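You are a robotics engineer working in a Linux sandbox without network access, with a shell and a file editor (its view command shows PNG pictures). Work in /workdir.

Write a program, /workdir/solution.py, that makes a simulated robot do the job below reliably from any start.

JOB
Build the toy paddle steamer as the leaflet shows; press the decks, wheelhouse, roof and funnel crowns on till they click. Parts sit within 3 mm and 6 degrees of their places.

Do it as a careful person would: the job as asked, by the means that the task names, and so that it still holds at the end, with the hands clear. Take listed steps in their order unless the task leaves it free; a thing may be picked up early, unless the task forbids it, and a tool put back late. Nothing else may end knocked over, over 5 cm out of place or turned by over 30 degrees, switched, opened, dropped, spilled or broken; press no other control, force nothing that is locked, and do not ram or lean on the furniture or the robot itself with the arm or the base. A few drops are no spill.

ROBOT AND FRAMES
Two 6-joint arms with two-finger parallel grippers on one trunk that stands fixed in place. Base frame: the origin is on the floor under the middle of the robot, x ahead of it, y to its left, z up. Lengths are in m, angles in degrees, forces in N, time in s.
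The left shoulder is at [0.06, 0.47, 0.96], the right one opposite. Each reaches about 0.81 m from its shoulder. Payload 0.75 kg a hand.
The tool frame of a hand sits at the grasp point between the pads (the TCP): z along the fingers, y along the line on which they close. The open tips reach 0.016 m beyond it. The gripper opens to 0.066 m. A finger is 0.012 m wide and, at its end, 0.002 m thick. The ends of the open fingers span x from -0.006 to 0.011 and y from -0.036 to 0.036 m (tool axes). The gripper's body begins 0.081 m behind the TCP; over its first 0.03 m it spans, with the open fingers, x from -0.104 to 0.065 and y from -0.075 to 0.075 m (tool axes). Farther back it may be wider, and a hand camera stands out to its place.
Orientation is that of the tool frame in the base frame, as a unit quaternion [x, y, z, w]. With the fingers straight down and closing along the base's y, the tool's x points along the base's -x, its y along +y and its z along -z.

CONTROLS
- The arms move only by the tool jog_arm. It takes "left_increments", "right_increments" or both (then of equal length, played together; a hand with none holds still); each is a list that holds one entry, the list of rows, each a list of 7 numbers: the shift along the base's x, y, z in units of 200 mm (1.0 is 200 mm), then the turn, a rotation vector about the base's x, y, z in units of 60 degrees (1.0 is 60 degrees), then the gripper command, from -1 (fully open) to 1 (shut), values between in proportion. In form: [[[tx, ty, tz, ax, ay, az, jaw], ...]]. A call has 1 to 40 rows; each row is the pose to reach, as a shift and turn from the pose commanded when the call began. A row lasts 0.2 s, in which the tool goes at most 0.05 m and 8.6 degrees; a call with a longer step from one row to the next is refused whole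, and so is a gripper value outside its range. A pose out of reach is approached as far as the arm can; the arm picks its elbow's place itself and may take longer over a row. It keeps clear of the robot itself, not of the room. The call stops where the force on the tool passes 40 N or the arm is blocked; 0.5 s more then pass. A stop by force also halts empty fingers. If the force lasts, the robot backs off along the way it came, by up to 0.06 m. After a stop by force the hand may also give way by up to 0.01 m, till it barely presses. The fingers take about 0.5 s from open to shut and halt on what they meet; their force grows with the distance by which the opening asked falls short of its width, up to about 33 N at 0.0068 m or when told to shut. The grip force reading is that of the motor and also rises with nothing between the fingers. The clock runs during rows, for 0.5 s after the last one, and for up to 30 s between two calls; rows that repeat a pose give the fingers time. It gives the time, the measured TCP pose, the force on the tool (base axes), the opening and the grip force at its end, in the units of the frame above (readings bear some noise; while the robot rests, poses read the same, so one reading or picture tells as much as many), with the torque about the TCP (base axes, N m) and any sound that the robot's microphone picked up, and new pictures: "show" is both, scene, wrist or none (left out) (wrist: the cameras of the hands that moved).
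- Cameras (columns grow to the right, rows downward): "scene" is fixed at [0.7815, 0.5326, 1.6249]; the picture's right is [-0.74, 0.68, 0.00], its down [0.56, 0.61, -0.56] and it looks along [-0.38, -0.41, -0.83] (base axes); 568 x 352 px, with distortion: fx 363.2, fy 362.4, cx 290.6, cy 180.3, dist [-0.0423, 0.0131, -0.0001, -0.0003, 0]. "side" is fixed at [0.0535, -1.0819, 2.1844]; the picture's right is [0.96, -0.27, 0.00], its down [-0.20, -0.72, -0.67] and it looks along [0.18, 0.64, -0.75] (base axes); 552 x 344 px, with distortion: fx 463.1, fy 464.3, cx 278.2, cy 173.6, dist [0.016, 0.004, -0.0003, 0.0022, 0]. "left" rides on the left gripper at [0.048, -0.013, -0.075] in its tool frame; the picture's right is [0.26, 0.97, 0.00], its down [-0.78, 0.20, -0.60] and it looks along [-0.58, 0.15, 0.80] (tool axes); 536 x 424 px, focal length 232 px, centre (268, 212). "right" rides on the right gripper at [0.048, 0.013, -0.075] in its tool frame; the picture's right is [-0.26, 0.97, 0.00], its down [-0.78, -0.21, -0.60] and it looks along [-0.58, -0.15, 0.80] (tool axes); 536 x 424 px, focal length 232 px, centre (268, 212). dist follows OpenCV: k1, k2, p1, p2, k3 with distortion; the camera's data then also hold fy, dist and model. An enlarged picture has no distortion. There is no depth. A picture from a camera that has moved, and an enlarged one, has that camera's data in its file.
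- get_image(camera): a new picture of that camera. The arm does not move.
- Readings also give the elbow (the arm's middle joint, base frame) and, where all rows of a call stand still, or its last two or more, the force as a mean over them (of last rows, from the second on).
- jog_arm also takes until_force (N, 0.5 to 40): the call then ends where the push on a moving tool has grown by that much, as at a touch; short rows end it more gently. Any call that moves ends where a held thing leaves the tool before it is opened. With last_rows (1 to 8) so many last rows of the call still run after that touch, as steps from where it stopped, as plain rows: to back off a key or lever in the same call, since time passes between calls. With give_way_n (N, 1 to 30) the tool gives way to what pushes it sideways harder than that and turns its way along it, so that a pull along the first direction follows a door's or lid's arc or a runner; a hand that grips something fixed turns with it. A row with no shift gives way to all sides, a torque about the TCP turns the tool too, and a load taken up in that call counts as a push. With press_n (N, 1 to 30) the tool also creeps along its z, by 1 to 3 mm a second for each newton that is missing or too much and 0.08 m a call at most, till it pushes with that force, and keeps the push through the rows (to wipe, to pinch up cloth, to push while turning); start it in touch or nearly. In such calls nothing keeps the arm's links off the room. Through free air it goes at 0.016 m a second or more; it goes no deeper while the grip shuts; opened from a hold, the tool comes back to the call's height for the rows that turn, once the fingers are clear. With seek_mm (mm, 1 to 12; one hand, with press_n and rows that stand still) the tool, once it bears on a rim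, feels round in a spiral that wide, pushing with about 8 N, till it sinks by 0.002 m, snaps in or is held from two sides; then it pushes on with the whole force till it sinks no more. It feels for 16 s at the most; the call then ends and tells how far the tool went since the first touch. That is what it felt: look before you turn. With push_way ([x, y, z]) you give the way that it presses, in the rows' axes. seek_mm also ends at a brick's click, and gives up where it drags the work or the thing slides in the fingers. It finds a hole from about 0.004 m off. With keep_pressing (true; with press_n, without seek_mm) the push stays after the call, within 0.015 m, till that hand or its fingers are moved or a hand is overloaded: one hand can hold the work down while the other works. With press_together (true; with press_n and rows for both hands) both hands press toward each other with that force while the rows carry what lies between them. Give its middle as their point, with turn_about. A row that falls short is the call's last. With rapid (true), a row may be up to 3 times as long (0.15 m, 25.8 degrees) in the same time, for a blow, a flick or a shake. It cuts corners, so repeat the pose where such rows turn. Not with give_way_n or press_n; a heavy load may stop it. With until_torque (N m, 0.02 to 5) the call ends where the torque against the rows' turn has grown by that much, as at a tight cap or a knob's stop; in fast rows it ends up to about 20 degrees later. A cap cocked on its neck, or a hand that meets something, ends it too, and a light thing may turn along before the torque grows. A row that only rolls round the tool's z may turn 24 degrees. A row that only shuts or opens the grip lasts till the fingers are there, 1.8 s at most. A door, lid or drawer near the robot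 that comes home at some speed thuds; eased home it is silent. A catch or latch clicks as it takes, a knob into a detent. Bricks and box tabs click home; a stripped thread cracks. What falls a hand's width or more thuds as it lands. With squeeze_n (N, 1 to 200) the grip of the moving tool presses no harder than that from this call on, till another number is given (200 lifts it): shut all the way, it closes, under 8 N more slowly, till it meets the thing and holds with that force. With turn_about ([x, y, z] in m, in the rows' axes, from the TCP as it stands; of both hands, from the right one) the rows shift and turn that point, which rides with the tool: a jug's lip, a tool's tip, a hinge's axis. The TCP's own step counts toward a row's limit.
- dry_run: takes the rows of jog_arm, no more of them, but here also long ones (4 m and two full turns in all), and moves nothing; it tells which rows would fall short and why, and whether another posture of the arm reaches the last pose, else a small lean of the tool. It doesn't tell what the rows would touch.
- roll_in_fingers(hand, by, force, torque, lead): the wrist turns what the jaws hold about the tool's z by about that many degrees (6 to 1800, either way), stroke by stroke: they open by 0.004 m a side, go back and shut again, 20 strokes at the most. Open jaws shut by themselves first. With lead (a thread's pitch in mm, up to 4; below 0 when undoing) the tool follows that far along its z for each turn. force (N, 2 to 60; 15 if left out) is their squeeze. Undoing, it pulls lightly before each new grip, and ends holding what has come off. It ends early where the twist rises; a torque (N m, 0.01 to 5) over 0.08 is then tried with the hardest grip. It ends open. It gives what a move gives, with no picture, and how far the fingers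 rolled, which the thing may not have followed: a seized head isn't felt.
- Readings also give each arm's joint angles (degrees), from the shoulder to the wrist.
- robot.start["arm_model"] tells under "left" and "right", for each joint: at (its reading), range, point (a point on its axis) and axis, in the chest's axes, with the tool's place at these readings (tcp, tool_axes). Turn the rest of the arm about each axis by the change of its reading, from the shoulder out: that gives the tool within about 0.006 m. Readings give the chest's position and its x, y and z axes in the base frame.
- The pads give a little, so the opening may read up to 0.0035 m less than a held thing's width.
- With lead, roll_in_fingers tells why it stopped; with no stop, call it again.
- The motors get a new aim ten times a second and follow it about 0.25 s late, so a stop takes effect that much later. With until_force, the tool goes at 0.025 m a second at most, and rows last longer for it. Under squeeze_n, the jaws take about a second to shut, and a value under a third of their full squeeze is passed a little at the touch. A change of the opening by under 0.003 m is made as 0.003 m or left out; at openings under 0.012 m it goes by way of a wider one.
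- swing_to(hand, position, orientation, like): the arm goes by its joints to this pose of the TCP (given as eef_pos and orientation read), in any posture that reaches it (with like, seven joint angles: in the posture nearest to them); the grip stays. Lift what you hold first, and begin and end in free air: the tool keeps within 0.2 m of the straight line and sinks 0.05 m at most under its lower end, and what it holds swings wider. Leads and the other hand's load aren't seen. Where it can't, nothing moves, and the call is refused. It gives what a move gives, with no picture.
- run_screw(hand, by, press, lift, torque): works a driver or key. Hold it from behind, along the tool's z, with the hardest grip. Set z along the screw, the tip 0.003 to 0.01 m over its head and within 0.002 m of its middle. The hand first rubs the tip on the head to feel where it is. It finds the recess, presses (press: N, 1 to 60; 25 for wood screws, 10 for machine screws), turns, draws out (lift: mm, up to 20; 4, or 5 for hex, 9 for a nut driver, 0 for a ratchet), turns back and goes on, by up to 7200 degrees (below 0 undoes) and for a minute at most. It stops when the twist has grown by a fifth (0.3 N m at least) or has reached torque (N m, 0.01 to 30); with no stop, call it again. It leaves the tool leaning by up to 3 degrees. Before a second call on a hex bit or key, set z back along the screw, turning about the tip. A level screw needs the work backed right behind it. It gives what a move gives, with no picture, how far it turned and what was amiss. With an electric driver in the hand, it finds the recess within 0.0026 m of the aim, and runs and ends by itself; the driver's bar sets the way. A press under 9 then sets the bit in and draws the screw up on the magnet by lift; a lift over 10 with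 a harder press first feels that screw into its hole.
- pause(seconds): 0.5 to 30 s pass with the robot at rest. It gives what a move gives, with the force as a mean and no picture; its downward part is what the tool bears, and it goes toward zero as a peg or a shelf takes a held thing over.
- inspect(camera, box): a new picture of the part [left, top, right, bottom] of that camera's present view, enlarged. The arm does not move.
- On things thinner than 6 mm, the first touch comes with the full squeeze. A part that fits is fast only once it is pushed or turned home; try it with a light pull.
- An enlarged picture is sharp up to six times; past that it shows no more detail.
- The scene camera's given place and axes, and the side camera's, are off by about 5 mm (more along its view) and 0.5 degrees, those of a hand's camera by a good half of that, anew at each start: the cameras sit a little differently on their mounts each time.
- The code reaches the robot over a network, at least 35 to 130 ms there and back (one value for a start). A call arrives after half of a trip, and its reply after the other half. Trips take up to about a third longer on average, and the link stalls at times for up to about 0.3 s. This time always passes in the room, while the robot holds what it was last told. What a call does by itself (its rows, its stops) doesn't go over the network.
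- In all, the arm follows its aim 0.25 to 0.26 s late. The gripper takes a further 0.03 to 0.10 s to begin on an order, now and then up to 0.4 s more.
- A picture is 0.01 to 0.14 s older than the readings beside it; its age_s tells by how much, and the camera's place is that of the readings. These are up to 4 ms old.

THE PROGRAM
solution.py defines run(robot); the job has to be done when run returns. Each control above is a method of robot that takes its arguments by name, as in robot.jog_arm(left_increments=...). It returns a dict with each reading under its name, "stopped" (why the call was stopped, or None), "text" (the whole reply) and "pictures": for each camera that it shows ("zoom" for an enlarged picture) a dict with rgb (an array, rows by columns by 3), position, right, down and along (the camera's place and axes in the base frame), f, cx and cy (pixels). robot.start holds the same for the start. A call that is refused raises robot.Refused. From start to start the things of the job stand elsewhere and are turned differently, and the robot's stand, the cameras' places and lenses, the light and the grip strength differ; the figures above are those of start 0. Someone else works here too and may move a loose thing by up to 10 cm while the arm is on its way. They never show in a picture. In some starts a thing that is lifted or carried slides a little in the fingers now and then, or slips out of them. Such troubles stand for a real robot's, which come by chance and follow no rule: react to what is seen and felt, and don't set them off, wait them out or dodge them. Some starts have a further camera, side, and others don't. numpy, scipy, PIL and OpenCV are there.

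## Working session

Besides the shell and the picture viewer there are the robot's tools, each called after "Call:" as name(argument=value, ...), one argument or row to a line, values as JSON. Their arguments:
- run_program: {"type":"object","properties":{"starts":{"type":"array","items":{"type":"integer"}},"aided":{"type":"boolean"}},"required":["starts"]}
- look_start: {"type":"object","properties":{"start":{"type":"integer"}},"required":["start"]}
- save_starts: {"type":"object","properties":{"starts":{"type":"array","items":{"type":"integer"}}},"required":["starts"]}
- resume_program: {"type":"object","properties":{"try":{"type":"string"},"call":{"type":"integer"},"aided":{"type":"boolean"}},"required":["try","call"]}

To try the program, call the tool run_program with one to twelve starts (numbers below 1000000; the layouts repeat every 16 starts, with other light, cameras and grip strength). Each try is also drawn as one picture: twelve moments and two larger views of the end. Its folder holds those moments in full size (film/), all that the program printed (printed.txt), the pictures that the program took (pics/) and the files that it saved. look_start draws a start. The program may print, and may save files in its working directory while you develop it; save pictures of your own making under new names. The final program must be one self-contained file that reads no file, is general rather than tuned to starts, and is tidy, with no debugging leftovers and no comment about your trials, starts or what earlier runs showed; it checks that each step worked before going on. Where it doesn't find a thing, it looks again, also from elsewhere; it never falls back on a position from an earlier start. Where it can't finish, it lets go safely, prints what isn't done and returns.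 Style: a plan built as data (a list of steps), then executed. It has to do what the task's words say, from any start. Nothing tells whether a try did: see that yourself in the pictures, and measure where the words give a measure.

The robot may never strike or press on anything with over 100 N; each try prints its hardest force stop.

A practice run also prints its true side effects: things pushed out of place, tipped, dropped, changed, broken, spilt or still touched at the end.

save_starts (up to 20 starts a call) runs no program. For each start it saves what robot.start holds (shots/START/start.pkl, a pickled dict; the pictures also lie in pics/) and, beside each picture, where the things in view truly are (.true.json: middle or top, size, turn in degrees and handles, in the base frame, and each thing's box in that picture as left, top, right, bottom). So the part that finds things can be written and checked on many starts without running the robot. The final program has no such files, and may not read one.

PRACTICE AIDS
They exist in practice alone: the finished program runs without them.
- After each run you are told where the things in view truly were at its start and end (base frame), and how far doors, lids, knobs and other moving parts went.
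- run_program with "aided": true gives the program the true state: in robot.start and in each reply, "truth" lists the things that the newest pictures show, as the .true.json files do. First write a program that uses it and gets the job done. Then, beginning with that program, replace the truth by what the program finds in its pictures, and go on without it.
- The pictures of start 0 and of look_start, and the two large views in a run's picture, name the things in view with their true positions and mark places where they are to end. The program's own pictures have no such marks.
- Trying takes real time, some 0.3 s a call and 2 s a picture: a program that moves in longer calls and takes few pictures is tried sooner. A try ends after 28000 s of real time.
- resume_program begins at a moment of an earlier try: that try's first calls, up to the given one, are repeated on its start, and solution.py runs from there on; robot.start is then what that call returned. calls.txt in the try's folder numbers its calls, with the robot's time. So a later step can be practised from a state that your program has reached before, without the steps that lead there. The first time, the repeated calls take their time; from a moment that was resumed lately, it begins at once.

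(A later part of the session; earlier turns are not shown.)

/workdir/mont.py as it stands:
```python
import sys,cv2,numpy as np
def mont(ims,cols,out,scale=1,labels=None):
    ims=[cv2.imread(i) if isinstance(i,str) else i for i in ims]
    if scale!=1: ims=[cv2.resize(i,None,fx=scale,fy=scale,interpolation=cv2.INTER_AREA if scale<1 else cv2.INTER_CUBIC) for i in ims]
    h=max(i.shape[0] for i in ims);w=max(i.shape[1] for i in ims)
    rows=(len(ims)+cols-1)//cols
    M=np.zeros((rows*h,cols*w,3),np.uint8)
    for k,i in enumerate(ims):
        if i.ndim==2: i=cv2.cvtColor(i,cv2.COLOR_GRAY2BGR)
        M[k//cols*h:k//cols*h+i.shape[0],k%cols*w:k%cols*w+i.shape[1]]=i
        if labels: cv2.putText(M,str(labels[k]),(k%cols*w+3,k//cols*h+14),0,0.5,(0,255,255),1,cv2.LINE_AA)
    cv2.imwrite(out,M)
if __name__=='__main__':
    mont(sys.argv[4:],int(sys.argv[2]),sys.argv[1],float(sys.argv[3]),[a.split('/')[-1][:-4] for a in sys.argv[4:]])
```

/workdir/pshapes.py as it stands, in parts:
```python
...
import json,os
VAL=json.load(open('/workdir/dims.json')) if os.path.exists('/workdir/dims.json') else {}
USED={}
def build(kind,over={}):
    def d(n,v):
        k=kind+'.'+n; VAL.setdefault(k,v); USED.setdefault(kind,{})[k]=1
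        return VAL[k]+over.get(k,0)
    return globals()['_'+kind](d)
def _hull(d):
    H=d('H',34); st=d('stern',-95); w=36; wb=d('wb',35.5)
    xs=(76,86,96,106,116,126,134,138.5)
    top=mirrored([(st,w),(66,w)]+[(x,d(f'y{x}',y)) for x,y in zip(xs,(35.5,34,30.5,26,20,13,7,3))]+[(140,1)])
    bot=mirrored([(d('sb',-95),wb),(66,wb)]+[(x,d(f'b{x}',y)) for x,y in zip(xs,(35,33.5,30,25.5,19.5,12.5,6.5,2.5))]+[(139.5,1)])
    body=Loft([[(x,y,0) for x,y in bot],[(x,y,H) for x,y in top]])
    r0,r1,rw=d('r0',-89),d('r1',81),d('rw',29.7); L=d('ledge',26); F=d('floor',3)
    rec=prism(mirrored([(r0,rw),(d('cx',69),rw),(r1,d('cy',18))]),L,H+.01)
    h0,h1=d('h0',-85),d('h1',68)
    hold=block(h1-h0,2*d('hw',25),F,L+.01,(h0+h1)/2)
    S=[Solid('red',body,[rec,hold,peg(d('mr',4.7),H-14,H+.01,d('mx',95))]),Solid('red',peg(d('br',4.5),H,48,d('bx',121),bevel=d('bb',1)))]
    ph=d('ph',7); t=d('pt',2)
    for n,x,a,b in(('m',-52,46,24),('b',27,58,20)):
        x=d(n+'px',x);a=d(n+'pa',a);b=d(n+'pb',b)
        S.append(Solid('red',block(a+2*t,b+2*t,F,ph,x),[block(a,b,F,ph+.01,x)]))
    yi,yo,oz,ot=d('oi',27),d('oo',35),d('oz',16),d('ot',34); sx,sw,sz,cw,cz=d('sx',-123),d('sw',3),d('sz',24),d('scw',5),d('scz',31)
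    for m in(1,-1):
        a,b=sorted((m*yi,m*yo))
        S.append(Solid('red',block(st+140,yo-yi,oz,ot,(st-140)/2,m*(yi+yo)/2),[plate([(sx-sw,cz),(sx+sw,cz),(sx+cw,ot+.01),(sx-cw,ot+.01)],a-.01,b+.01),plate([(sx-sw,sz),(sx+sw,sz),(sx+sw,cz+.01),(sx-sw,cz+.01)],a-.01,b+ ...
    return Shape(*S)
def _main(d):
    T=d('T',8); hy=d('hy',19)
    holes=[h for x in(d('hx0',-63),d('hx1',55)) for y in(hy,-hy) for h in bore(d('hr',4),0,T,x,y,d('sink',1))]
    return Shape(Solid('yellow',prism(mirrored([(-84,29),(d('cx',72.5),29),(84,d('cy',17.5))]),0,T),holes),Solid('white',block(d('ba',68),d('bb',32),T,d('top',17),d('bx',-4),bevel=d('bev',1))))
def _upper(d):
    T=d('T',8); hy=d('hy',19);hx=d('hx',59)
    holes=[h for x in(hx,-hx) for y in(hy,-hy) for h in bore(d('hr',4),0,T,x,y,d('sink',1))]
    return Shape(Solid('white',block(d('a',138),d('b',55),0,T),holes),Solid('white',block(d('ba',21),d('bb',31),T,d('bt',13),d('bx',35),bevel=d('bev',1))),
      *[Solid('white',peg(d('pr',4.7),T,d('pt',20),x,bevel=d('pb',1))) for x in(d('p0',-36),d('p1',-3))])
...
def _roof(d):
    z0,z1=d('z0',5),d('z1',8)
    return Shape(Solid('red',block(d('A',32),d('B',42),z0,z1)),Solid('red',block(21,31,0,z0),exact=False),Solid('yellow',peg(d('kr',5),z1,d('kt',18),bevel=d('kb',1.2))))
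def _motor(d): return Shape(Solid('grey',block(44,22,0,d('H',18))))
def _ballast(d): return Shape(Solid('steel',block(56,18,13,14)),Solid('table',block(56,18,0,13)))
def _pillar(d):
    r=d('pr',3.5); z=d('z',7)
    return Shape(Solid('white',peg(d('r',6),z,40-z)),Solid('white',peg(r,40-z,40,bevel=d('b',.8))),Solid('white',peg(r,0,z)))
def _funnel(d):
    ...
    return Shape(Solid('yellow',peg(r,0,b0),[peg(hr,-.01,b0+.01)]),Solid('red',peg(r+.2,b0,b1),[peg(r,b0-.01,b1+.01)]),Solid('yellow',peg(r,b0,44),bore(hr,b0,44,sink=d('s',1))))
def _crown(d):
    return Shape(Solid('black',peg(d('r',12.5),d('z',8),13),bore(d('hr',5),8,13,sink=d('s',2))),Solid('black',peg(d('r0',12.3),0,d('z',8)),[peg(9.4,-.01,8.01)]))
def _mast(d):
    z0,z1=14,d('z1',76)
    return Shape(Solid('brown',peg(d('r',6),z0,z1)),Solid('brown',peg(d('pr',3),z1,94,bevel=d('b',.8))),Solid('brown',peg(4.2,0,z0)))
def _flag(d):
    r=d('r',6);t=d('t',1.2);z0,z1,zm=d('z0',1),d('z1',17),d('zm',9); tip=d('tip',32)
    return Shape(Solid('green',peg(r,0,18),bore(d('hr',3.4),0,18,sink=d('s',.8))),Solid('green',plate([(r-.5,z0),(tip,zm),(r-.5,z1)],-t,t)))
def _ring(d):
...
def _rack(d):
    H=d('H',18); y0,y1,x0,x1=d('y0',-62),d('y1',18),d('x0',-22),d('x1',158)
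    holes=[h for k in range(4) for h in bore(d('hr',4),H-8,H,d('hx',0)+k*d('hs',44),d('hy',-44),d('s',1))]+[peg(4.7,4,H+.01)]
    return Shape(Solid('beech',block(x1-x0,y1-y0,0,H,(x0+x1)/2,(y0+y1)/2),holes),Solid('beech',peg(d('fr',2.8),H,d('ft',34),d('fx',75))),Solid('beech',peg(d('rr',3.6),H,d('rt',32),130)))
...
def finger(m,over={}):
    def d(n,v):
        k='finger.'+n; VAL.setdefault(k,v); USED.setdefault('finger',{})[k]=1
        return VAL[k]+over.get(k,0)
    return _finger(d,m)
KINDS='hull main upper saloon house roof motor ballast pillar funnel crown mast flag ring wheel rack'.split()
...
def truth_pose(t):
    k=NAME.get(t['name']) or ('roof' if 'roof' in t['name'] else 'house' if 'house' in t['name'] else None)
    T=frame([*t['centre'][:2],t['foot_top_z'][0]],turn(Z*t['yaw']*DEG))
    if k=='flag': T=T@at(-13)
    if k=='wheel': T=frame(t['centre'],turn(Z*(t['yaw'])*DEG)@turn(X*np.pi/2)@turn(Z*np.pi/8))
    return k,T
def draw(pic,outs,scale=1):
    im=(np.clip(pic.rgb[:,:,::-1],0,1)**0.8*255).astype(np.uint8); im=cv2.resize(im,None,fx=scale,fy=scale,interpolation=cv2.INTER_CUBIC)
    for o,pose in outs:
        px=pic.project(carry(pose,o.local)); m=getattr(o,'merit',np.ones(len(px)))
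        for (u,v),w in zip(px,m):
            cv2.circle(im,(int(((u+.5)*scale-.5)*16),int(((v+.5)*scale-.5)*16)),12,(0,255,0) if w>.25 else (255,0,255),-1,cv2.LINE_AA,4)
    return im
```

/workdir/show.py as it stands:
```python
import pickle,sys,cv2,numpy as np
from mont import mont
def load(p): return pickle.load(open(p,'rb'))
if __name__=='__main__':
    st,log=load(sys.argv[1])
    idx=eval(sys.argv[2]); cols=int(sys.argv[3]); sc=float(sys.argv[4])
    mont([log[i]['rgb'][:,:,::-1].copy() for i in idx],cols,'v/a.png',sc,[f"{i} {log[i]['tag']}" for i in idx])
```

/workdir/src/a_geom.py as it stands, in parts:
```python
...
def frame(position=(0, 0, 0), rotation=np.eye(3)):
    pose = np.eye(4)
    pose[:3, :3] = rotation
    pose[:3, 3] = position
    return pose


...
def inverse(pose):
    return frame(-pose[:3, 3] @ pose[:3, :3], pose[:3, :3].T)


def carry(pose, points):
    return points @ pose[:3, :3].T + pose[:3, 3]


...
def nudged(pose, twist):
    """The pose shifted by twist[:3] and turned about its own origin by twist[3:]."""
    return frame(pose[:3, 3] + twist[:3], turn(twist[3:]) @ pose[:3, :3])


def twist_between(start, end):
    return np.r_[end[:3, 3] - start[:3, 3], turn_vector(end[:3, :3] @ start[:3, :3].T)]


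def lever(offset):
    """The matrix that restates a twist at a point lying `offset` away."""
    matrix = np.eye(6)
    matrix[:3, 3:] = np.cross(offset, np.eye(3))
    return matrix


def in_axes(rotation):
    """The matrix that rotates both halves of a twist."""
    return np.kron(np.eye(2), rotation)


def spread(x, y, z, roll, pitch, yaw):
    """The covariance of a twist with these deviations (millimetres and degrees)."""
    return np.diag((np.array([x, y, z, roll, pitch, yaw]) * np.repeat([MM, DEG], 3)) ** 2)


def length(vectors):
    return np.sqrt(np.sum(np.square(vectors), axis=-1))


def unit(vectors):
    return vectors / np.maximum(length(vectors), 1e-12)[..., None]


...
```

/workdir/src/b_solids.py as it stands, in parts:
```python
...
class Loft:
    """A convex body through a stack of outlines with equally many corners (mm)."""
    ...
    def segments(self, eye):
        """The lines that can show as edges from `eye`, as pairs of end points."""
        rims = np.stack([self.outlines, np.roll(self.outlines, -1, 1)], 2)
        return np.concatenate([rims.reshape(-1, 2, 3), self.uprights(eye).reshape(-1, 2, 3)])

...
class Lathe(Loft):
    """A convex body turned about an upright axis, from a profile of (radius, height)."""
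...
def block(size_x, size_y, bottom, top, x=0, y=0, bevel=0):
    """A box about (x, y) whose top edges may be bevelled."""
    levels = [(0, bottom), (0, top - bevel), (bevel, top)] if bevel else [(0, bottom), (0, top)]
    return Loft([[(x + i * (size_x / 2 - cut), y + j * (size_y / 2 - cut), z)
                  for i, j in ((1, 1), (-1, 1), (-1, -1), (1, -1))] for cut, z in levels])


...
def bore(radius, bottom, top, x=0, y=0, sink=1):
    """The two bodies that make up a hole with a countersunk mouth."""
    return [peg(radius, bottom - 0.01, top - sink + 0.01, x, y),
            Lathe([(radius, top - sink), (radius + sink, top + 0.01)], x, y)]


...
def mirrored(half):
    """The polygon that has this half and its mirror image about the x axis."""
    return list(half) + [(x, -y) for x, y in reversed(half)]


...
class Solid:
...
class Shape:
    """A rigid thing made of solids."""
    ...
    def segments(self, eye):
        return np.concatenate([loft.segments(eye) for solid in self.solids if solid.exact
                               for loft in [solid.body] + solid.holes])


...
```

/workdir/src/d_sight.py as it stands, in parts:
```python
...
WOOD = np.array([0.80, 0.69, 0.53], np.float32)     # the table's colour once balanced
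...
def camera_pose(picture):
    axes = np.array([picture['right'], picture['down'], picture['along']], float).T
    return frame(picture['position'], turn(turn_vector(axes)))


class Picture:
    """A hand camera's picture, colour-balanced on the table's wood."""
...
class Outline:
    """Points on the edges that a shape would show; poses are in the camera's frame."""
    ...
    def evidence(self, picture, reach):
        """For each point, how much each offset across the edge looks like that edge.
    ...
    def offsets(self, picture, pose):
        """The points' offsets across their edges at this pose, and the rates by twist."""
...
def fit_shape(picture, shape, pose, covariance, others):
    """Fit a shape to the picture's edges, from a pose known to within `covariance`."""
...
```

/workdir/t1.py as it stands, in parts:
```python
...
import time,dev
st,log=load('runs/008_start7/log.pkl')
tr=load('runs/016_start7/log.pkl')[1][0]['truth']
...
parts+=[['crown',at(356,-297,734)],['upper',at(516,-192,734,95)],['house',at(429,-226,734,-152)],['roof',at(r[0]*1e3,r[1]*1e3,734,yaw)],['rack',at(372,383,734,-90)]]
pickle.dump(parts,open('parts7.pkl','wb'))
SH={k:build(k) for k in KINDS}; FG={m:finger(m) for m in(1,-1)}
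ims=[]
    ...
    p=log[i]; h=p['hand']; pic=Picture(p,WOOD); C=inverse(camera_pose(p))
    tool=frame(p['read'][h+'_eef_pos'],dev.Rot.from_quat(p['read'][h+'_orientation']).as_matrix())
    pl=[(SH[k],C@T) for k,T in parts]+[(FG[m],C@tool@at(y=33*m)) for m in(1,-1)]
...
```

View /workdir/v/a.png

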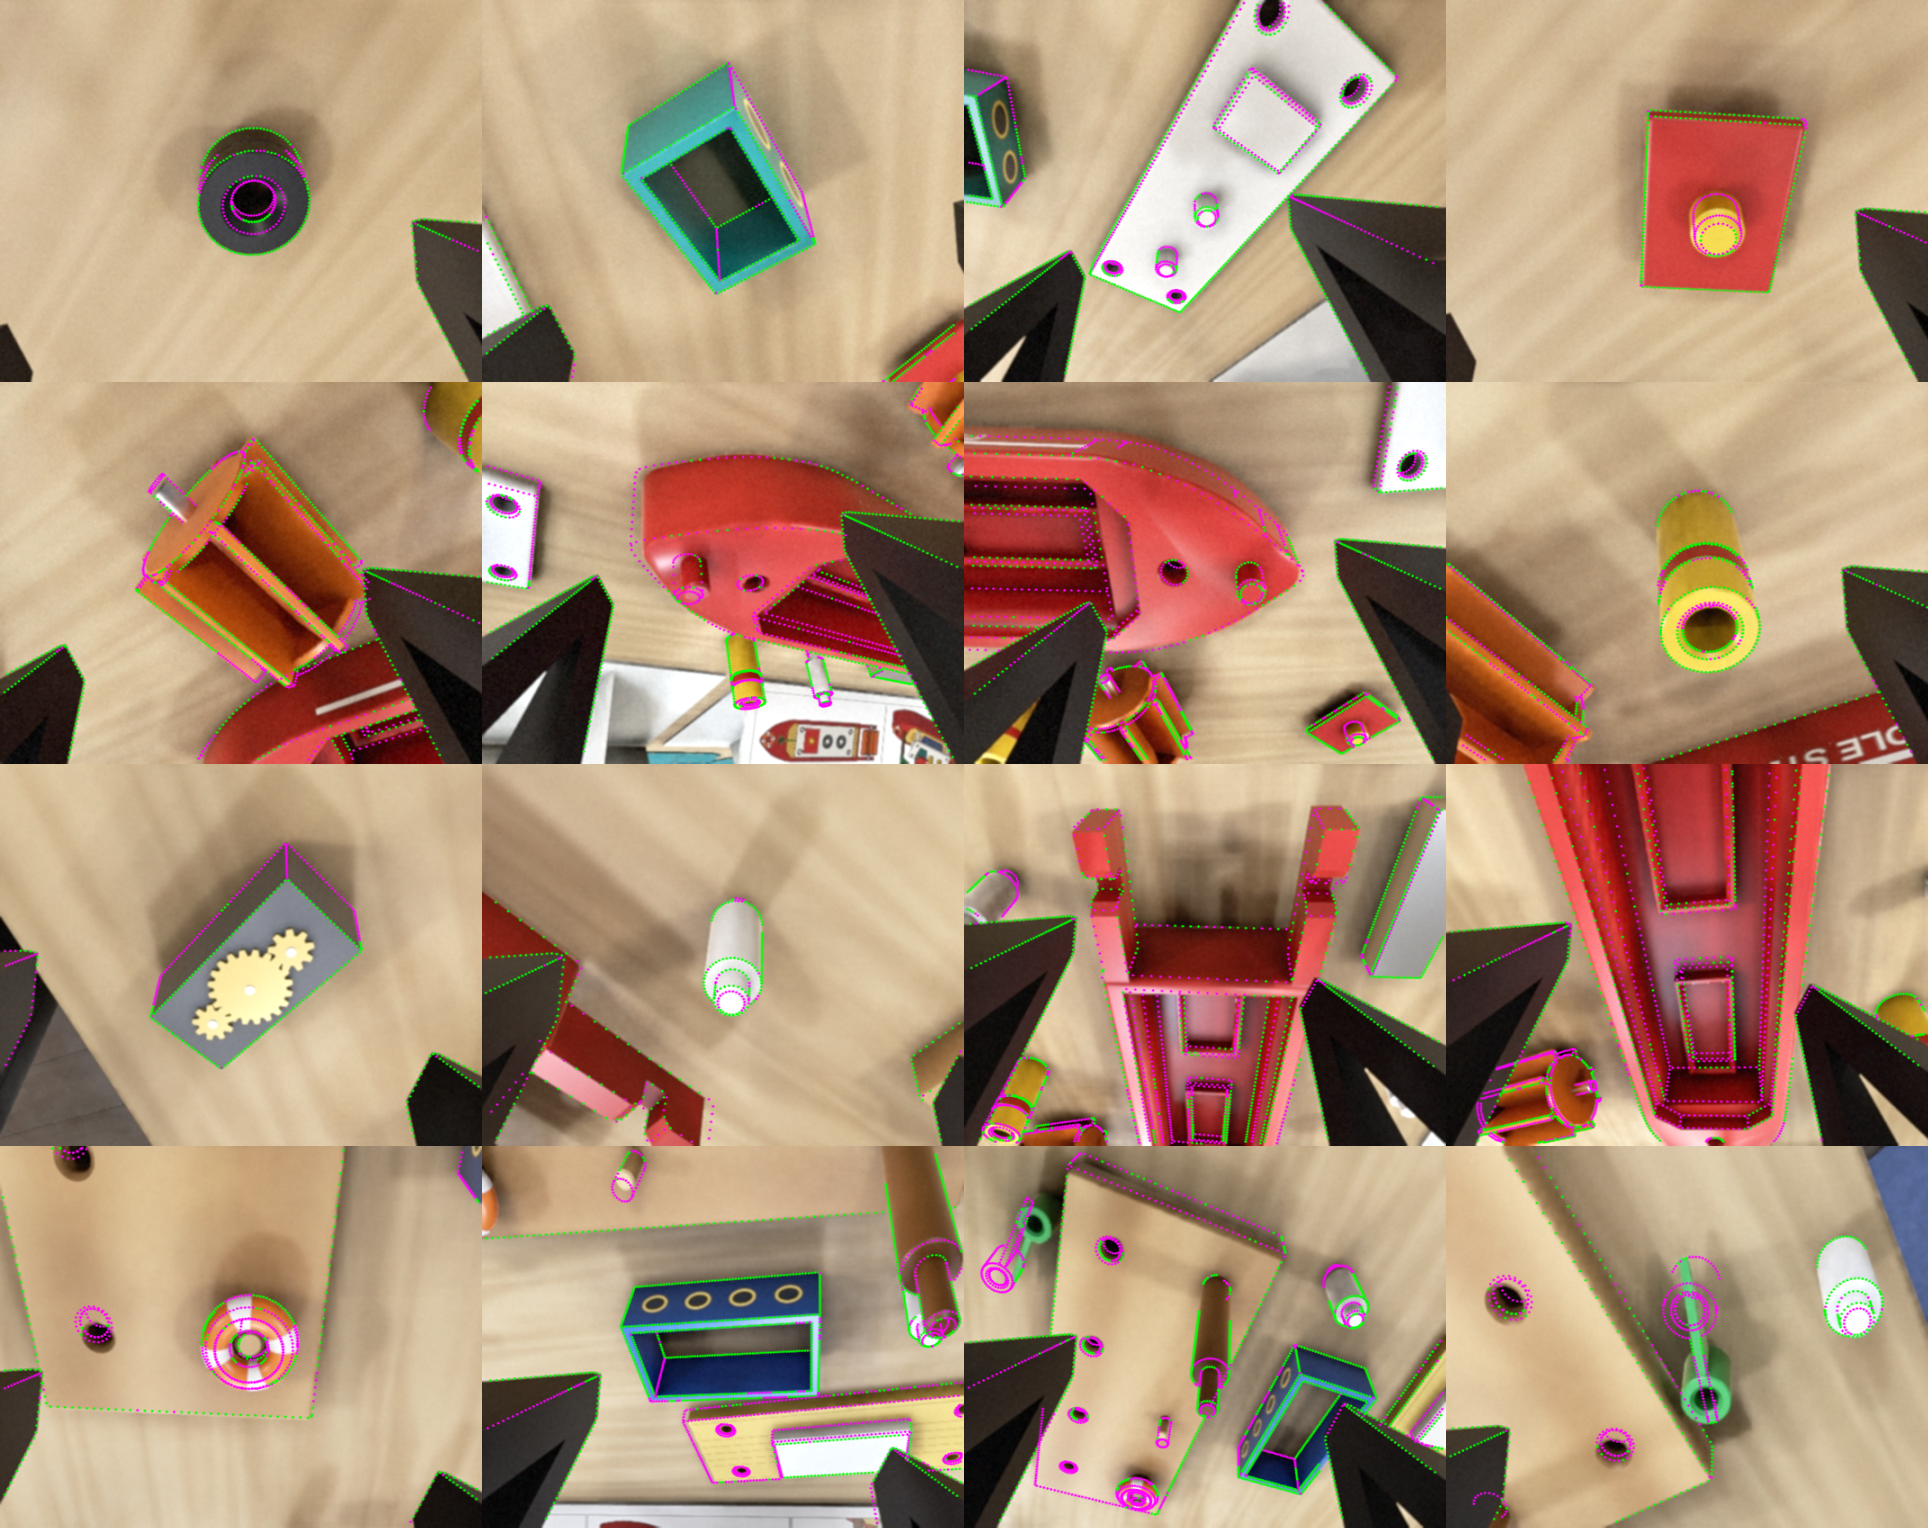

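```bash
cd /workdir && sed -i "s/plate(\[(r-.5,z0),(tip,zm),(r-.5,z1)\]/plate([(.5-r,z0),(-tip,zm),(.5-r,z1)]/; s/T=T@at(-13)/T=T@at(13)/; s/d('hx',0)+k\*d('hs',44)/d('hx',0)+k*d('hs',45)/" pshapes.py && python3 t1.py "[3]" >/dev/null && cat > ba.py <<'EOF'
import os; os.environ['OPENBLAS_NUM_THREADS']='1'
from pshapes import *
from show import *
import time,dev
def finger_set(p,FG,mount=None):
    h=p['hand']; tool=frame(p['read'][h+'_eef_pos'],dev.Rot.from_quat(p['read'][h+'_orientation']).as_matrix())
    M=inverse(camera_pose(p))@tool if mount is None else mount
    return [(FG[m],M@at(y=500*p['read'][h+'_opening']*m)) for m in(1,-1)]
def run(log,parts,cams,rounds,fixed=(),prior_mm=1.5):
    pics=[Picture(p,WOOD) for p in log]; FG={m:finger(m) for m in(1,-1)}
    mounts={}
    for h in('left','right'):
        fs=[]
        for i in [i for i,p in enumerate(log) if p['hand']==h and p['box'] is None][:12]:
            fs.append([fit_shape(pics[i],s,T,spread(2,2,2,.5,.5,.5),[]).pose for s,T in finger_set(log[i],FG)])
        mounts[h]=list(zip((FG[1],FG[-1]),np.median(fs,0))) if fs else None
    for sig,width in rounds:
        SH={k:build(k) for k in KINDS}; names=[n for k in KINDS for n in USED[k] if n not in fixed]
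        PS={n:build(n.split('.')[0],{n:0.003}) for n in names}
        nc,npart=len(cams),len(parts); N=6*nc+6*npart+len(names); H=np.zeros((N,N)); g=np.zeros(N); stat={}; obs=[]
        for i,(p,pic) in enumerate(zip(log,pics)):
            C=inverse(cams[p['c']]); pl=[(SH[k],C@T) for k,T in parts]+mounts[p['hand']]
            for j,(k,Tw) in enumerate(parts):
                s,T=pl[j]; mid=carry(T,s.middle)
                if mid[2]<0 or (length(mid)-s.radius/2)/pic.focal>0.0008: continue
                others=pl[:j]+pl[j+1:]; Tf=T
                if sig:
                    f=fit_shape(pic,s,T,spread(3,3,2,1.5,1.5,2)*sig**2,others)
                    if not f or f.quality<.3 or len(f.outline.local)<100: continue
                    Tf=f.pose
                o=Outline(pic,s,Tf,others)
                if len(o.local)<20: continue
                noise=np.hypot(0.3,0.1*MM*pic.focal/carry(T,o.local)[:,2]); score,place=o.evidence(pic,int(5+2*width))
                merit=score/(1+(place/(width*noise[:,None]))**2/2)**2; ch=merit.argmax(1); r=np.arange(len(ch)); merit=merit[r,ch]; found=place[r,ch]
                off,rates=o.offsets(pic,T); res=found-off
                Jw=rates@in_axes(C[:3,:3]); Jc=-Jw@lever(Tw[:3,3]-cams[p['c']][:3,3])
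                eye=inverse(T)[:3,3]; s0=s.segments(eye)[o.which]; cols=[n for n in USED[k] if n in PS]; Jd=np.zeros((len(res),len(cols)))
                for c,n in enumerate(cols):
                    ds=PS[n].segments(eye)[o.which]-s0; dl=(ds[:,0]*(1-o.along[:,None])+ds[:,1]*o.along[:,None])/0.003
                    Jd[:,c]=np.sum(rates[:,:3]*(dl@T[:3,:3].T),1)
                idx=np.r_[6*p['c']+np.arange(6),6*nc+6*j+np.arange(6),[6*nc+6*npart+names.index(n) for n in cols]].astype(int)
                obs.append((idx,np.c_[Jc,Jw,Jd],res,merit/noise**2,noise))
                stat.setdefault(k,[]).append((merit.sum(),(merit*found**2).sum(),len(merit)))
        dx=np.zeros(N)
        for it in range(4):
            H[:]=0;g[:]=0
            for idx,J,res,w,noise in obs:
                if it or not sig: w=w/(1+((res-J@dx[idx])/(noise*max(width,2)*(3 if sig and it==1 else 1)))**2)
                H[np.ix_(idx,idx)]+=J.T@(J*w[:,None]); g[idx]+=J.T@(w*res)
            for c in range(nc):
                read=camera_pose([p for p in log if p['c']==c][0]); W=np.linalg.inv(spread(3,3,3,1.5,1.5,1.5)); sl=slice(6*c,6*c+6); H[sl,sl]+=W; g[sl]+=W@twist_between(cams[c],read)
            for j,(k,T) in enumerate(parts):
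                a=.1 if j<16 else 5; rd=k in('pillar','funnel','crown','mast','ring')
                W=np.linalg.inv(spread(a,a,.01,.005,.005,.01 if rd else 1) if k not in('wheel','ring','mast') else spread(a,a,.3,3,3,3) if k=='wheel' else spread(a,a,.05,.2,.2,.01)); sl=slice(6*nc+6*j,6*nc+6*j+6); H[sl,sl]+=W; g[sl]+=W@twist_between(T,P0[j][1])
            d0=6*nc+6*npart; H[range(d0,N),range(d0,N)]+=30/prior_mm**2
            dx=np.linalg.solve(H,g)
        for c in range(nc): cams[c]=nudged(cams[c],dx[6*c:6*c+6])
        for j in range(npart): parts[j][1]=nudged(parts[j][1],dx[6*nc+6*j:6*nc+6*j+6])
        for n,v in zip(names,dx[d0:]): VAL[n]=round(VAL[n]+v,3)
        print(sig,width,' '.join(f"{k}:{np.sum(v,0)[0]/np.sum(v,0)[2]:.2f}/{(np.sum(v,0)[1]/np.sum(v,0)[0])**.5:.2f}" for k,v in stat.items()),flush=True)
    for k in KINDS: print(k,' '.join(f"{n.split('.')[1]}={VAL[n]:.2f}" for n in USED.get(k,())))
    return mounts
USED['ballast']={}
if __name__=='__main__':
    st,log=load('runs/008_start7/log.pkl'); P0=load('parts7.pkl')
    for i,p in enumerate(log): p['c']=i//2
    parts,cams=load('ba7.pkl')[:2] if os.path.exists('ba7.pkl') else (load('parts7.pkl'),[camera_pose(p) for p in log[::2]])
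    m=run(log,parts,cams,eval(sys.argv[1]))
    pickle.dump((parts,cams,{h:[T for s,T in v] for h,v in m.items()}),open('ba7.pkl','wb')); json.dump(VAL,open('dims.json','w'))
EOF
cat > ov.py <<'EOF'
from pshapes import *
from show import *
st,log=load('runs/008_start7/log.pkl'); parts,cams,m=load('ba7.pkl')
SH={k:build(k) for k in KINDS}; FG=[finger(1),finger(-1)]; ims=[]
for i in eval(sys.argv[1]):
    p=log[i]; pic=Picture(p,WOOD); C=inverse(cams[i//2]); pl=[(SH[k],C@T) for k,T in parts]+list(zip(FG,m[p['hand']])); outs=[]
    for j,(s,T) in enumerate(pl):
        o=Outline(pic,s,T,pl[:j]+pl[j+1:])
        if len(o.local)>3:
            sc,place=o.evidence(pic,4); o.merit=(sc*(abs(place)<1.2)).max(1); outs.append((o,T))
    im=draw(pic,outs,float(sys.argv[3]))
    if len(sys.argv)>4: h,w=im.shape[:2]; c=float(sys.argv[4]); im=im[int(h*c*.8):int(h*(1-c*.8)),int(w*c):int(w*(1-c))]
    ims.append(im)
mont(ims,int(sys.argv[2]),'v/a.png')
EOF
time python3 ba.py "[(1,5),(.5,5),(.3,5),(0,6),(0,6),(0,5),(0,4),(0,4),(0,3),(0,3),(0,2),(0,2)]" && python3 ov.py "[45,49,75,77,79,85]" 3 1.2
```

```text
1 5 crown:0.48/0.86 house:0.51/0.50 upper:0.41/0.82 hull:0.39/0.98 wheel:0.42/0.97 roof:0.61/0.98 funnel:0.52/0.71 pillar:0.58/0.69 motor:0.73/0.35 ballast:0.76/0.44 ring:0.28/1.02 rack:0.39/0.90 saloon:0.60/0.39 mast:0.59/0.63 main:0.33/0.88 flag:0.54/0.92
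0.5 5 crown:0.55/0.65 house:0.51/0.48 upper:0.44/0.72 hull:0.43/0.86 wheel:0.48/0.79 roof:0.69/0.60 funnel:0.55/0.54 pillar:0.59/0.64 motor:0.73/0.28 ballast:0.76/0.46 ring:0.27/1.04 rack:0.44/0.76 saloon:0.60/0.38 mast:0.63/0.54 main:0.38/0.63 flag:0.61/0.57
0.3 5 crown:0.55/0.63 house:0.51/0.48 upper:0.45/0.69 hull:0.44/0.81 wheel:0.49/0.71 roof:0.68/0.57 funnel:0.55/0.55 pillar:0.59/0.63 motor:0.73/0.33 ballast:0.76/0.49 ring:0.27/1.04 rack:0.45/0.73 saloon:0.60/0.39 mast:0.63/0.56 main:0.38/0.57 flag:0.61/0.55
0 6 crown:0.56/0.72 house:0.52/0.64 upper:0.47/0.77 roof:0.68/0.68 hull:0.46/0.89 wheel:0.50/0.83 funnel:0.56/0.63 pillar:0.59/0.75 ballast:0.76/0.61 motor:0.72/0.50 rack:0.46/0.85 main:0.39/0.63 saloon:0.59/0.49 ring:0.28/1.18 mast:0.66/0.62 flag:0.62/0.62
0 6 crown:0.59/0.68 house:0.52/0.59 upper:0.48/0.76 roof:0.68/0.69 hull:0.46/0.88 wheel:0.51/0.83 funnel:0.56/0.61 pillar:0.59/0.74 ballast:0.76/0.62 motor:0.72/0.48 rack:0.47/0.81 main:0.39/0.62 saloon:0.59/0.47 ring:0.28/1.18 mast:0.66/0.60 flag:0.62/0.60
0 5 crown:0.58/0.59 house:0.51/0.53 upper:0.47/0.66 roof:0.67/0.62 hull:0.44/0.80 wheel:0.49/0.76 funnel:0.55/0.58 pillar:0.58/0.67 ballast:0.74/0.60 motor:0.71/0.47 rack:0.46/0.71 main:0.38/0.56 saloon:0.59/0.44 ring:0.27/1.05 mast:0.65/0.56 flag:0.61/0.57
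0 4 crown:0.63/0.48 house:0.50/0.48 upper:0.45/0.54 roof:0.65/0.57 hull:0.42/0.71 wheel:0.47/0.69 funnel:0.53/0.54 pillar:0.56/0.60 ballast:0.71/0.57 motor:0.70/0.45 rack:0.44/0.62 main:0.37/0.50 saloon:0.57/0.41 ring:0.25/0.93 mast:0.63/0.53 flag:0.59/0.53
0 4 crown:0.69/0.62 house:0.50/0.47 upper:0.46/0.53 roof:0.65/0.57 hull:0.42/0.71 wheel:0.47/0.69 funnel:0.53/0.54 pillar:0.56/0.60 ballast:0.71/0.57 motor:0.70/0.43 rack:0.44/0.62 ring:0.25/0.93 main:0.37/0.49 saloon:0.57/0.41 mast:0.63/0.53 flag:0.60/0.53
0 3 crown:0.73/0.39 house:0.48/0.42 upper:0.43/0.44 roof:0.62/0.51 hull:0.38/0.60 wheel:0.43/0.62 funnel:0.51/0.49 pillar:0.52/0.53 ballast:0.66/0.52 motor:0.68/0.40 rack:0.41/0.54 ring:0.23/0.78 main:0.35/0.42 saloon:0.55/0.37 mast:0.60/0.48 flag:0.57/0.48
0 3 crown:0.75/0.34 house:0.49/0.42 upper:0.43/0.44 roof:0.62/0.51 hull:0.38/0.59 wheel:0.43/0.62 funnel:0.51/0.49 pillar:0.52/0.52 ballast:0.66/0.51 motor:0.69/0.38 rack:0.41/0.54 ring:0.23/0.77 main:0.35/0.42 saloon:0.55/0.37 mast:0.60/0.48 flag:0.57/0.47
0 2 crown:0.71/0.29 house:0.45/0.36 upper:0.39/0.34 roof:0.56/0.42 hull:0.33/0.46 wheel:0.37/0.50 funnel:0.46/0.42 pillar:0.46/0.42 ballast:0.58/0.43 motor:0.65/0.34 rack:0.36/0.43 ring:0.19/0.61 main:0.31/0.33 saloon:0.51/0.32 mast:0.54/0.40 flag:0.53/0.41
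0 2 crown:0.71/0.28 house:0.45/0.35 upper:0.39/0.34 roof:0.56/0.42 hull:0.32/0.46 wheel:0.37/0.50 funnel:0.46/0.42 pillar:0.46/0.42 ballast:0.58/0.42 motor:0.65/0.31 rack:0.36/0.43 ring:0.19/0.61 main:0.31/0.33 saloon:0.50/0.32 mast:0.54/0.40 flag:0.53/0.40
hull H=35.37 stern=-94.30 wb=35.51 y76=35.36 y86=33.07 y96=29.92 y106=26.84 y116=21.45 y126=13.20 y134=6.25 y138=1.22 sb=-93.64 b76=35.41 b86=32.99 b96=30.12 b106=26.86 b116=21.39 b126=13.44 b134=6.32 b138=1.24 r0=-89.07 r1=80.92 rw=29.62 ledge=27.78 floor=3.51 cx=68.55 cy=17.17 h0=-85.53 h1=69.36 hw=26.16 mr=4.54 mx=93.99 br=4.54 bx=120.06 bb=1.03 ph=9.07 pt=2.71 mpx=-51.98 mpa=46.48 mpb=22.97 bpx=28.06 bpa=55.97 bpb=18.91 oi=26.73 oo=34.78 oz=15.74 ot=35.54 sx=-123.95 sw=3.52 sz=23.98 scw=6.55 scz=32.53
main T=7.79 hy=19.00 hx0=-63.90 hx1=54.00 hr=3.54 sink=0.10 cx=72.06 cy=16.99 ba=69.39 bb=33.40 top=17.27 bx=-4.81 bev=1.51
upper T=5.52 hy=19.19 hx=59.59 hr=3.75 sink=0.09 a=139.47 b=56.49 ba=21.48 bb=31.58 bt=12.34 bx=35.39 bev=1.50 p0=-37.59 p1=-3.19 pr=4.93 pt=18.36 pb=-0.03
saloon a=70.11 b=34.13
house H=23.69 A=28.20 B=38.30 a=22.15 b=32.13
roof z0=6.54 z1=9.38 A=33.71 B=43.66 kr=6.14 kt=20.13 kb=2.10
motor H=19.97
ballast 
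pillar pr=3.51 z=7.44 r=6.13 b=1.09
funnel r=9.47 b0=26.20 b1=31.65 hr=5.14 s=0.85
crown r=12.96 z=12.95 hr=5.42 s=2.50 r0=12.94
mast z1=75.62 r=5.77 pr=2.93 b=0.90
flag r=6.41 t=1.16 z0=1.31 z1=16.88 zm=8.88 tip=31.76 hr=3.17 s=1.06
ring R=9.25 r=3.83
wheel R=25.00 h=24.01 t=1.34 rd=18.77 hd=24.72 ar=2.90 dt=3.06
rack H=17.88 y0=-64.01 y1=19.89 x0=-23.68 x1=160.03 hr=4.71 hx=-0.31 hs=45.16 hy=-44.16 s=-0.08 fr=2.46 ft=31.57 fx=74.82 rr=3.04 rt=29.53
real	1m8.527s
user	1m7.871s
sys	0m0.415s
```

View /workdir/v/a.png

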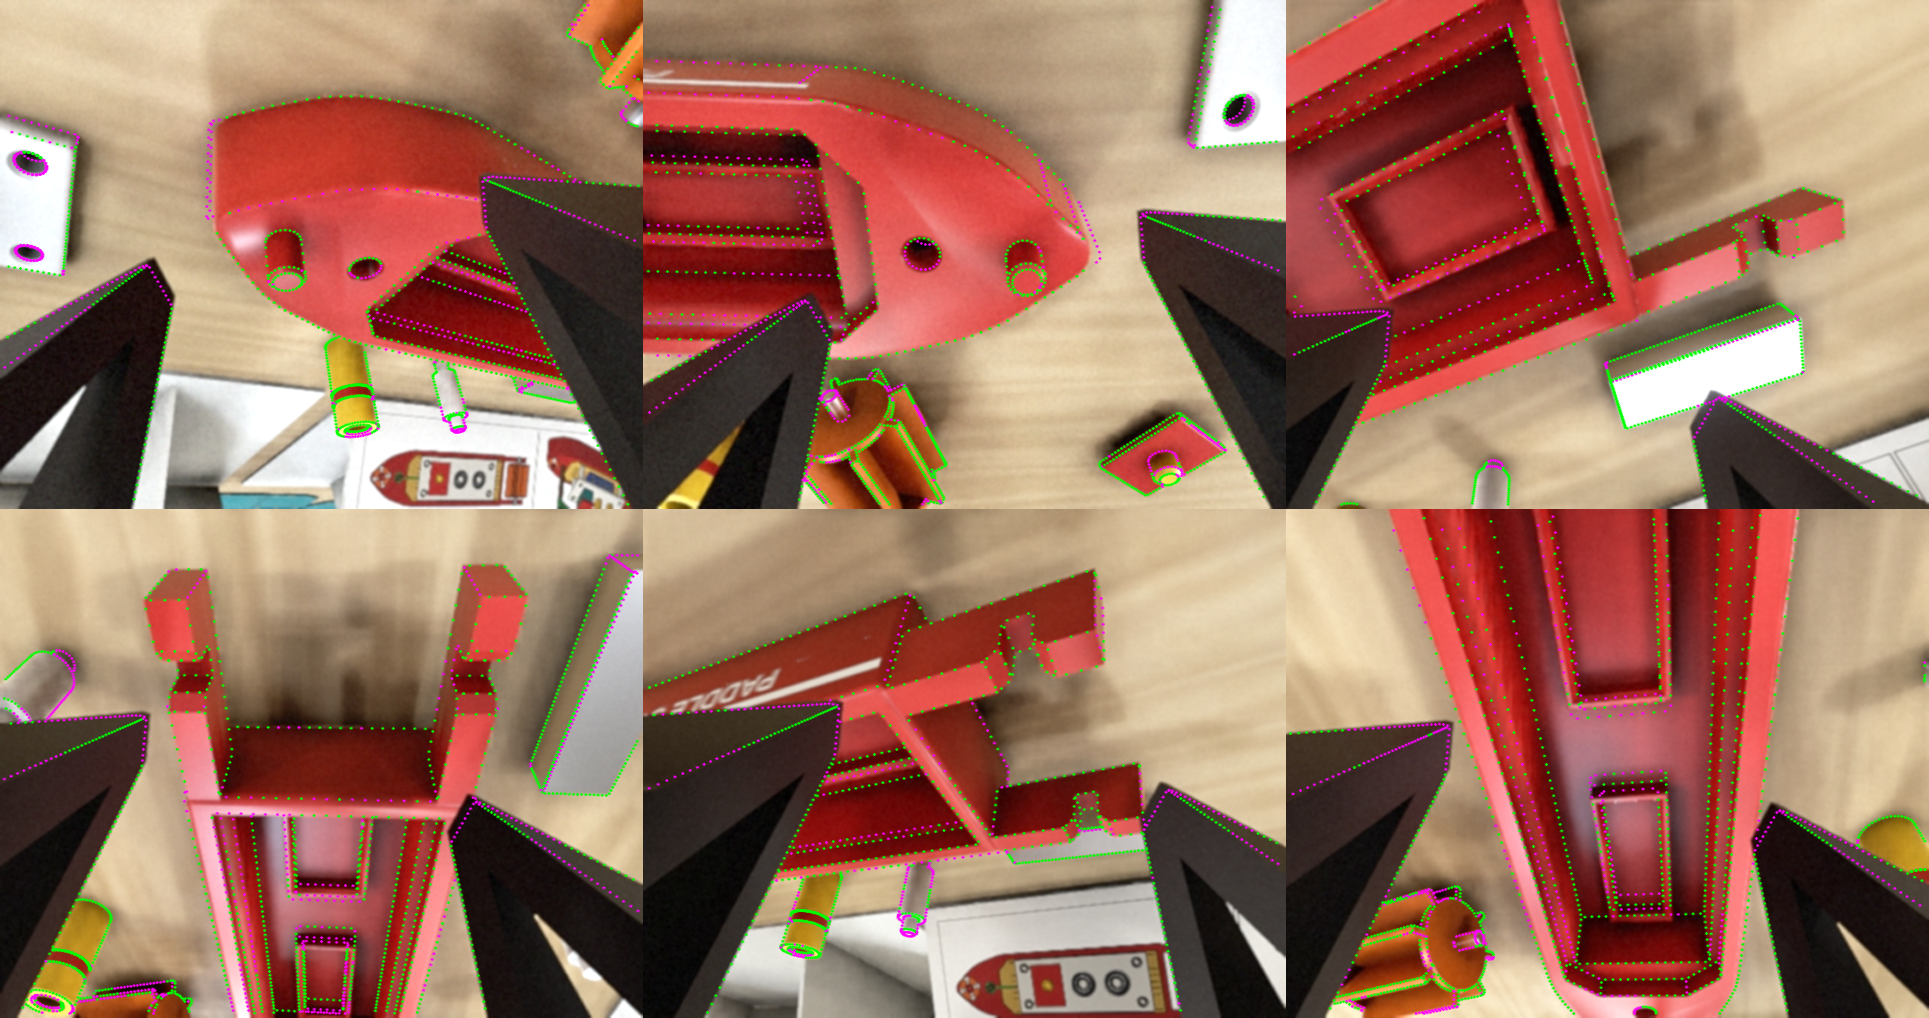

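```bash
cd /workdir && python3 - <<'EOF'
import re,json
s=open('pshapes.py').read()
a=s.index('def _hull'); b=s.index("    r0,r1,rw=")
s=s[:a]+'''def _hull(d):
    H=d('H',36); st=d('stern',-94); w=d('w',36); c=d('fil',1.0)
    xs=(70,78,88,98,108,116,124,131,135)
    out=np.array(mirrored([(st,w-1.2),(st+1.2,w),(60,w)]+[(x,d(f'yy{x}',y)) for x,y in zip(xs,(35.9,35.3,33,30,26.4,21.9,15.5,9.4,5.4))]+[(d('tip',137.6),1.6)]))
    def inset(c):
        e=unit(np.roll(out,-1,0)-out); n=np.c_[e[:,1],-e[:,0]]; m=np.roll(n,1,0); return out+c*(n+m)/(1+np.sum(n*m,1))[:,None]
    body=Loft([[(x,y,z) for x,y in inset(k)] for k,z in((d('fb',1.),0),(0,d('fb',1.)),(0,H-c),(c,H))])
'''+s[b:]
s=s.replace("[block(a,b,F,ph+.01,x)]))","[block(a,b,F,ph-d('pc',1.2)+.01,x),Loft([[(x+i*(a/2+k),j*(b/2+k),z) for i,j in((1,1),(-1,1),(-1,-1),(1,-1))] for k,z in((0,ph-d('pc',1.2)),(d('pc',1.2),ph+.01))])]))")
s=s.replace("Solid('white',block(d('a',138),d('b',55),0,T),holes)","Solid('white',rblock(d('a',138),d('b',55),0,T,d('f',.7)),holes)")
s=s.replace("Solid('red',block(d('A',32),d('B',42),z0,z1))","Solid('red',rblock(d('A',32),d('B',42),z0,z1,d('f',.5)))")
s=s.replace("def _main(d):","def rblock(a,b,z0,z1,c): return Loft([[(i*(a/2-k),j*(b/2-k),z) for i,j in((1,1),(-1,1),(-1,-1),(1,-1))] for k,z in((c,z0),(0,z0+c),(0,z1-c),(c,z1))])\ndef _main(d):")
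s=s.replace("bore(d('hr',4),0,T,x,y,d('sink',1))]","bore(d('hr',4),d('lo',1.),T,x,y,d('sink',1))+[Lathe([(5,-.01),(d('hr',4),d('lo',1.))],x,y)]]")
a=s.index('def _crown'); b=s.index("def _mast")
s=s[:a]+'''def _crown(d):
    return Shape(Solid('black',peg(d('r',12.5),0,d('H',13)),bore(d('hr',5),d('zz',8),d('H',13),sink=d('s',2))+[peg(9.8,-.01,d('zz',8))]))
'''+s[b:]
s=s.replace("Solid('white',peg(r,0,z)))","Solid('white',peg(r,0,d('z0',7))))").replace("peg(d('r',6),z,40-z)","peg(d('r',6),d('z0',7),40-z)")
s=s.replace("Solid('steel',block(56,18,13,14)),Solid('table',block(56,18,0,13))","Solid('steel',block(56,18,13.9,14)),Solid('table',block(56,18,0,13.9))")
open('pshapes.py','w').write(s)
V=json.load(open('dims.json'))
F={'main.hy':19,'main.hx0':-64,'main.hx1':54,'main.cx':72,'main.cy':17,'upper.hx':59,'upper.hy':19,'house.A':28,'house.B':38,'crown.r':13,'motor.H':20,'wheel.R':25,'hull.sx':-124,'hull.mx':94,'hull.bx':120,'main.bx':-5,'hull.pc':1.5,'upper.lo':1,'main.lo':1,'upper.f':.7,'roof.f':.5}
V.update(F); V.update({'main.hr':3.8,'main.sink':1.2,'upper.hr':3.8,'upper.sink':1.2,'upper.T':6,'upper.pb':1.2,'upper.pt':19,'hull.H':36,'hull.stern':-94,'hull.ph':9.5,'hull.mpa':45,'hull.bpa':57,'hull.pt':2.7,'rack.hr':3.9,'rack.s':1.2,'upper.a':138,'upper.b':56,'hull.floor':4,'hull.bpx':30})
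json.dump(V,open('dims.json','w')); json.dump(list(F),open('fixed.json','w'))
s=open('ba.py').read()
s=s.replace("eval(sys.argv[1]))","eval(sys.argv[1]),json.load(open('fixed.json')))").replace("spread(a,a,.01,","spread(a,a,.05,")
open('ba.py','w').write(s)
EOF
python3 ba.py "[(0,3),(0,3),(0,3),(0,3),(0,3),(0,3),(0,2),(0,2),(0,2),(0,2)]" | tail -17 && python3 ov.py "[17,19,23,113,115,107]" 3 1.6 .12
```

```text
0 2 crown:0.50/0.38 house:0.45/0.34 upper:0.33/0.38 roof:0.51/0.50 hull:0.35/0.43 wheel:0.37/0.50 funnel:0.46/0.42 pillar:0.47/0.40 ballast:0.72/0.32 motor:0.66/0.28 rack:0.36/0.42 ring:0.19/0.59 main:0.27/0.33 saloon:0.51/0.32 mast:0.54/0.40 flag:0.53/0.40
hull H=35.97 stern=-94.07 w=35.76 fil=0.85 yy70=35.91 yy78=35.06 yy88=32.52 yy98=29.67 yy108=26.00 yy116=21.30 yy124=14.97 yy131=8.80 yy135=5.62 tip=137.04 fb=0.99 r0=-89.10 r1=80.65 rw=29.39 ledge=28.07 floor=3.85 cx=68.33 cy=17.18 h0=-85.66 h1=69.08 hw=26.05 mr=4.63 mx=94.00 br=4.49 bx=120.00 bb=0.96 ph=10.93 pt=3.00 mpx=-52.66 mpa=44.59 mpb=22.78 pc=1.50 bpx=30.19 bpa=55.81 bpb=18.86 oi=26.64 oo=34.63 oz=16.00 ot=35.80 sx=-124.00 sw=3.50 sz=24.25 scw=6.51 scz=32.75
main T=7.69 hy=19.00 hx0=-64.00 hx1=54.00 hr=3.44 lo=1.00 sink=0.14 cx=72.00 cy=17.00 ba=69.40 bb=33.41 top=17.11 bx=-5.00 bev=1.51
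upper T=6.65 hy=19.00 hx=59.00 hr=3.70 lo=1.00 sink=1.32 a=138.12 b=56.00 f=0.70 ba=21.38 bb=31.42 bt=12.56 bx=35.07 bev=1.54 p0=-37.05 p1=-3.06 pr=5.03 pt=19.59 pb=1.01
saloon a=70.12 b=34.13
house H=23.63 A=28.00 B=38.00 a=21.97 b=31.91
roof z0=5.79 z1=9.35 A=33.83 B=43.91 f=0.50 kr=6.13 kt=19.81 kb=2.10
motor H=20.00
ballast 
pillar pr=3.52 z=7.51 r=6.12 z0=7.39 b=1.14
funnel r=9.44 b0=26.20 b1=31.64 hr=5.13 s=0.86
crown r=13.00 H=12.34 hr=5.37 zz=6.81 s=2.39
mast z1=75.65 r=5.77 pr=2.93 b=0.92
flag r=6.41 t=1.16 z0=1.35 z1=16.94 zm=8.96 tip=31.76 hr=3.17 s=1.05
ring R=9.30 r=3.78
wheel R=25.00 h=23.98 t=1.33 rd=18.72 hd=24.71 ar=2.92 dt=3.07
rack H=17.68 y0=-64.01 y1=19.89 x0=-23.69 x1=160.04 hr=4.47 hx=-0.11 hs=45.18 hy=-44.30 s=-0.07 fr=2.48 ft=31.32 fx=74.87 rr=3.04 rt=29.32
```

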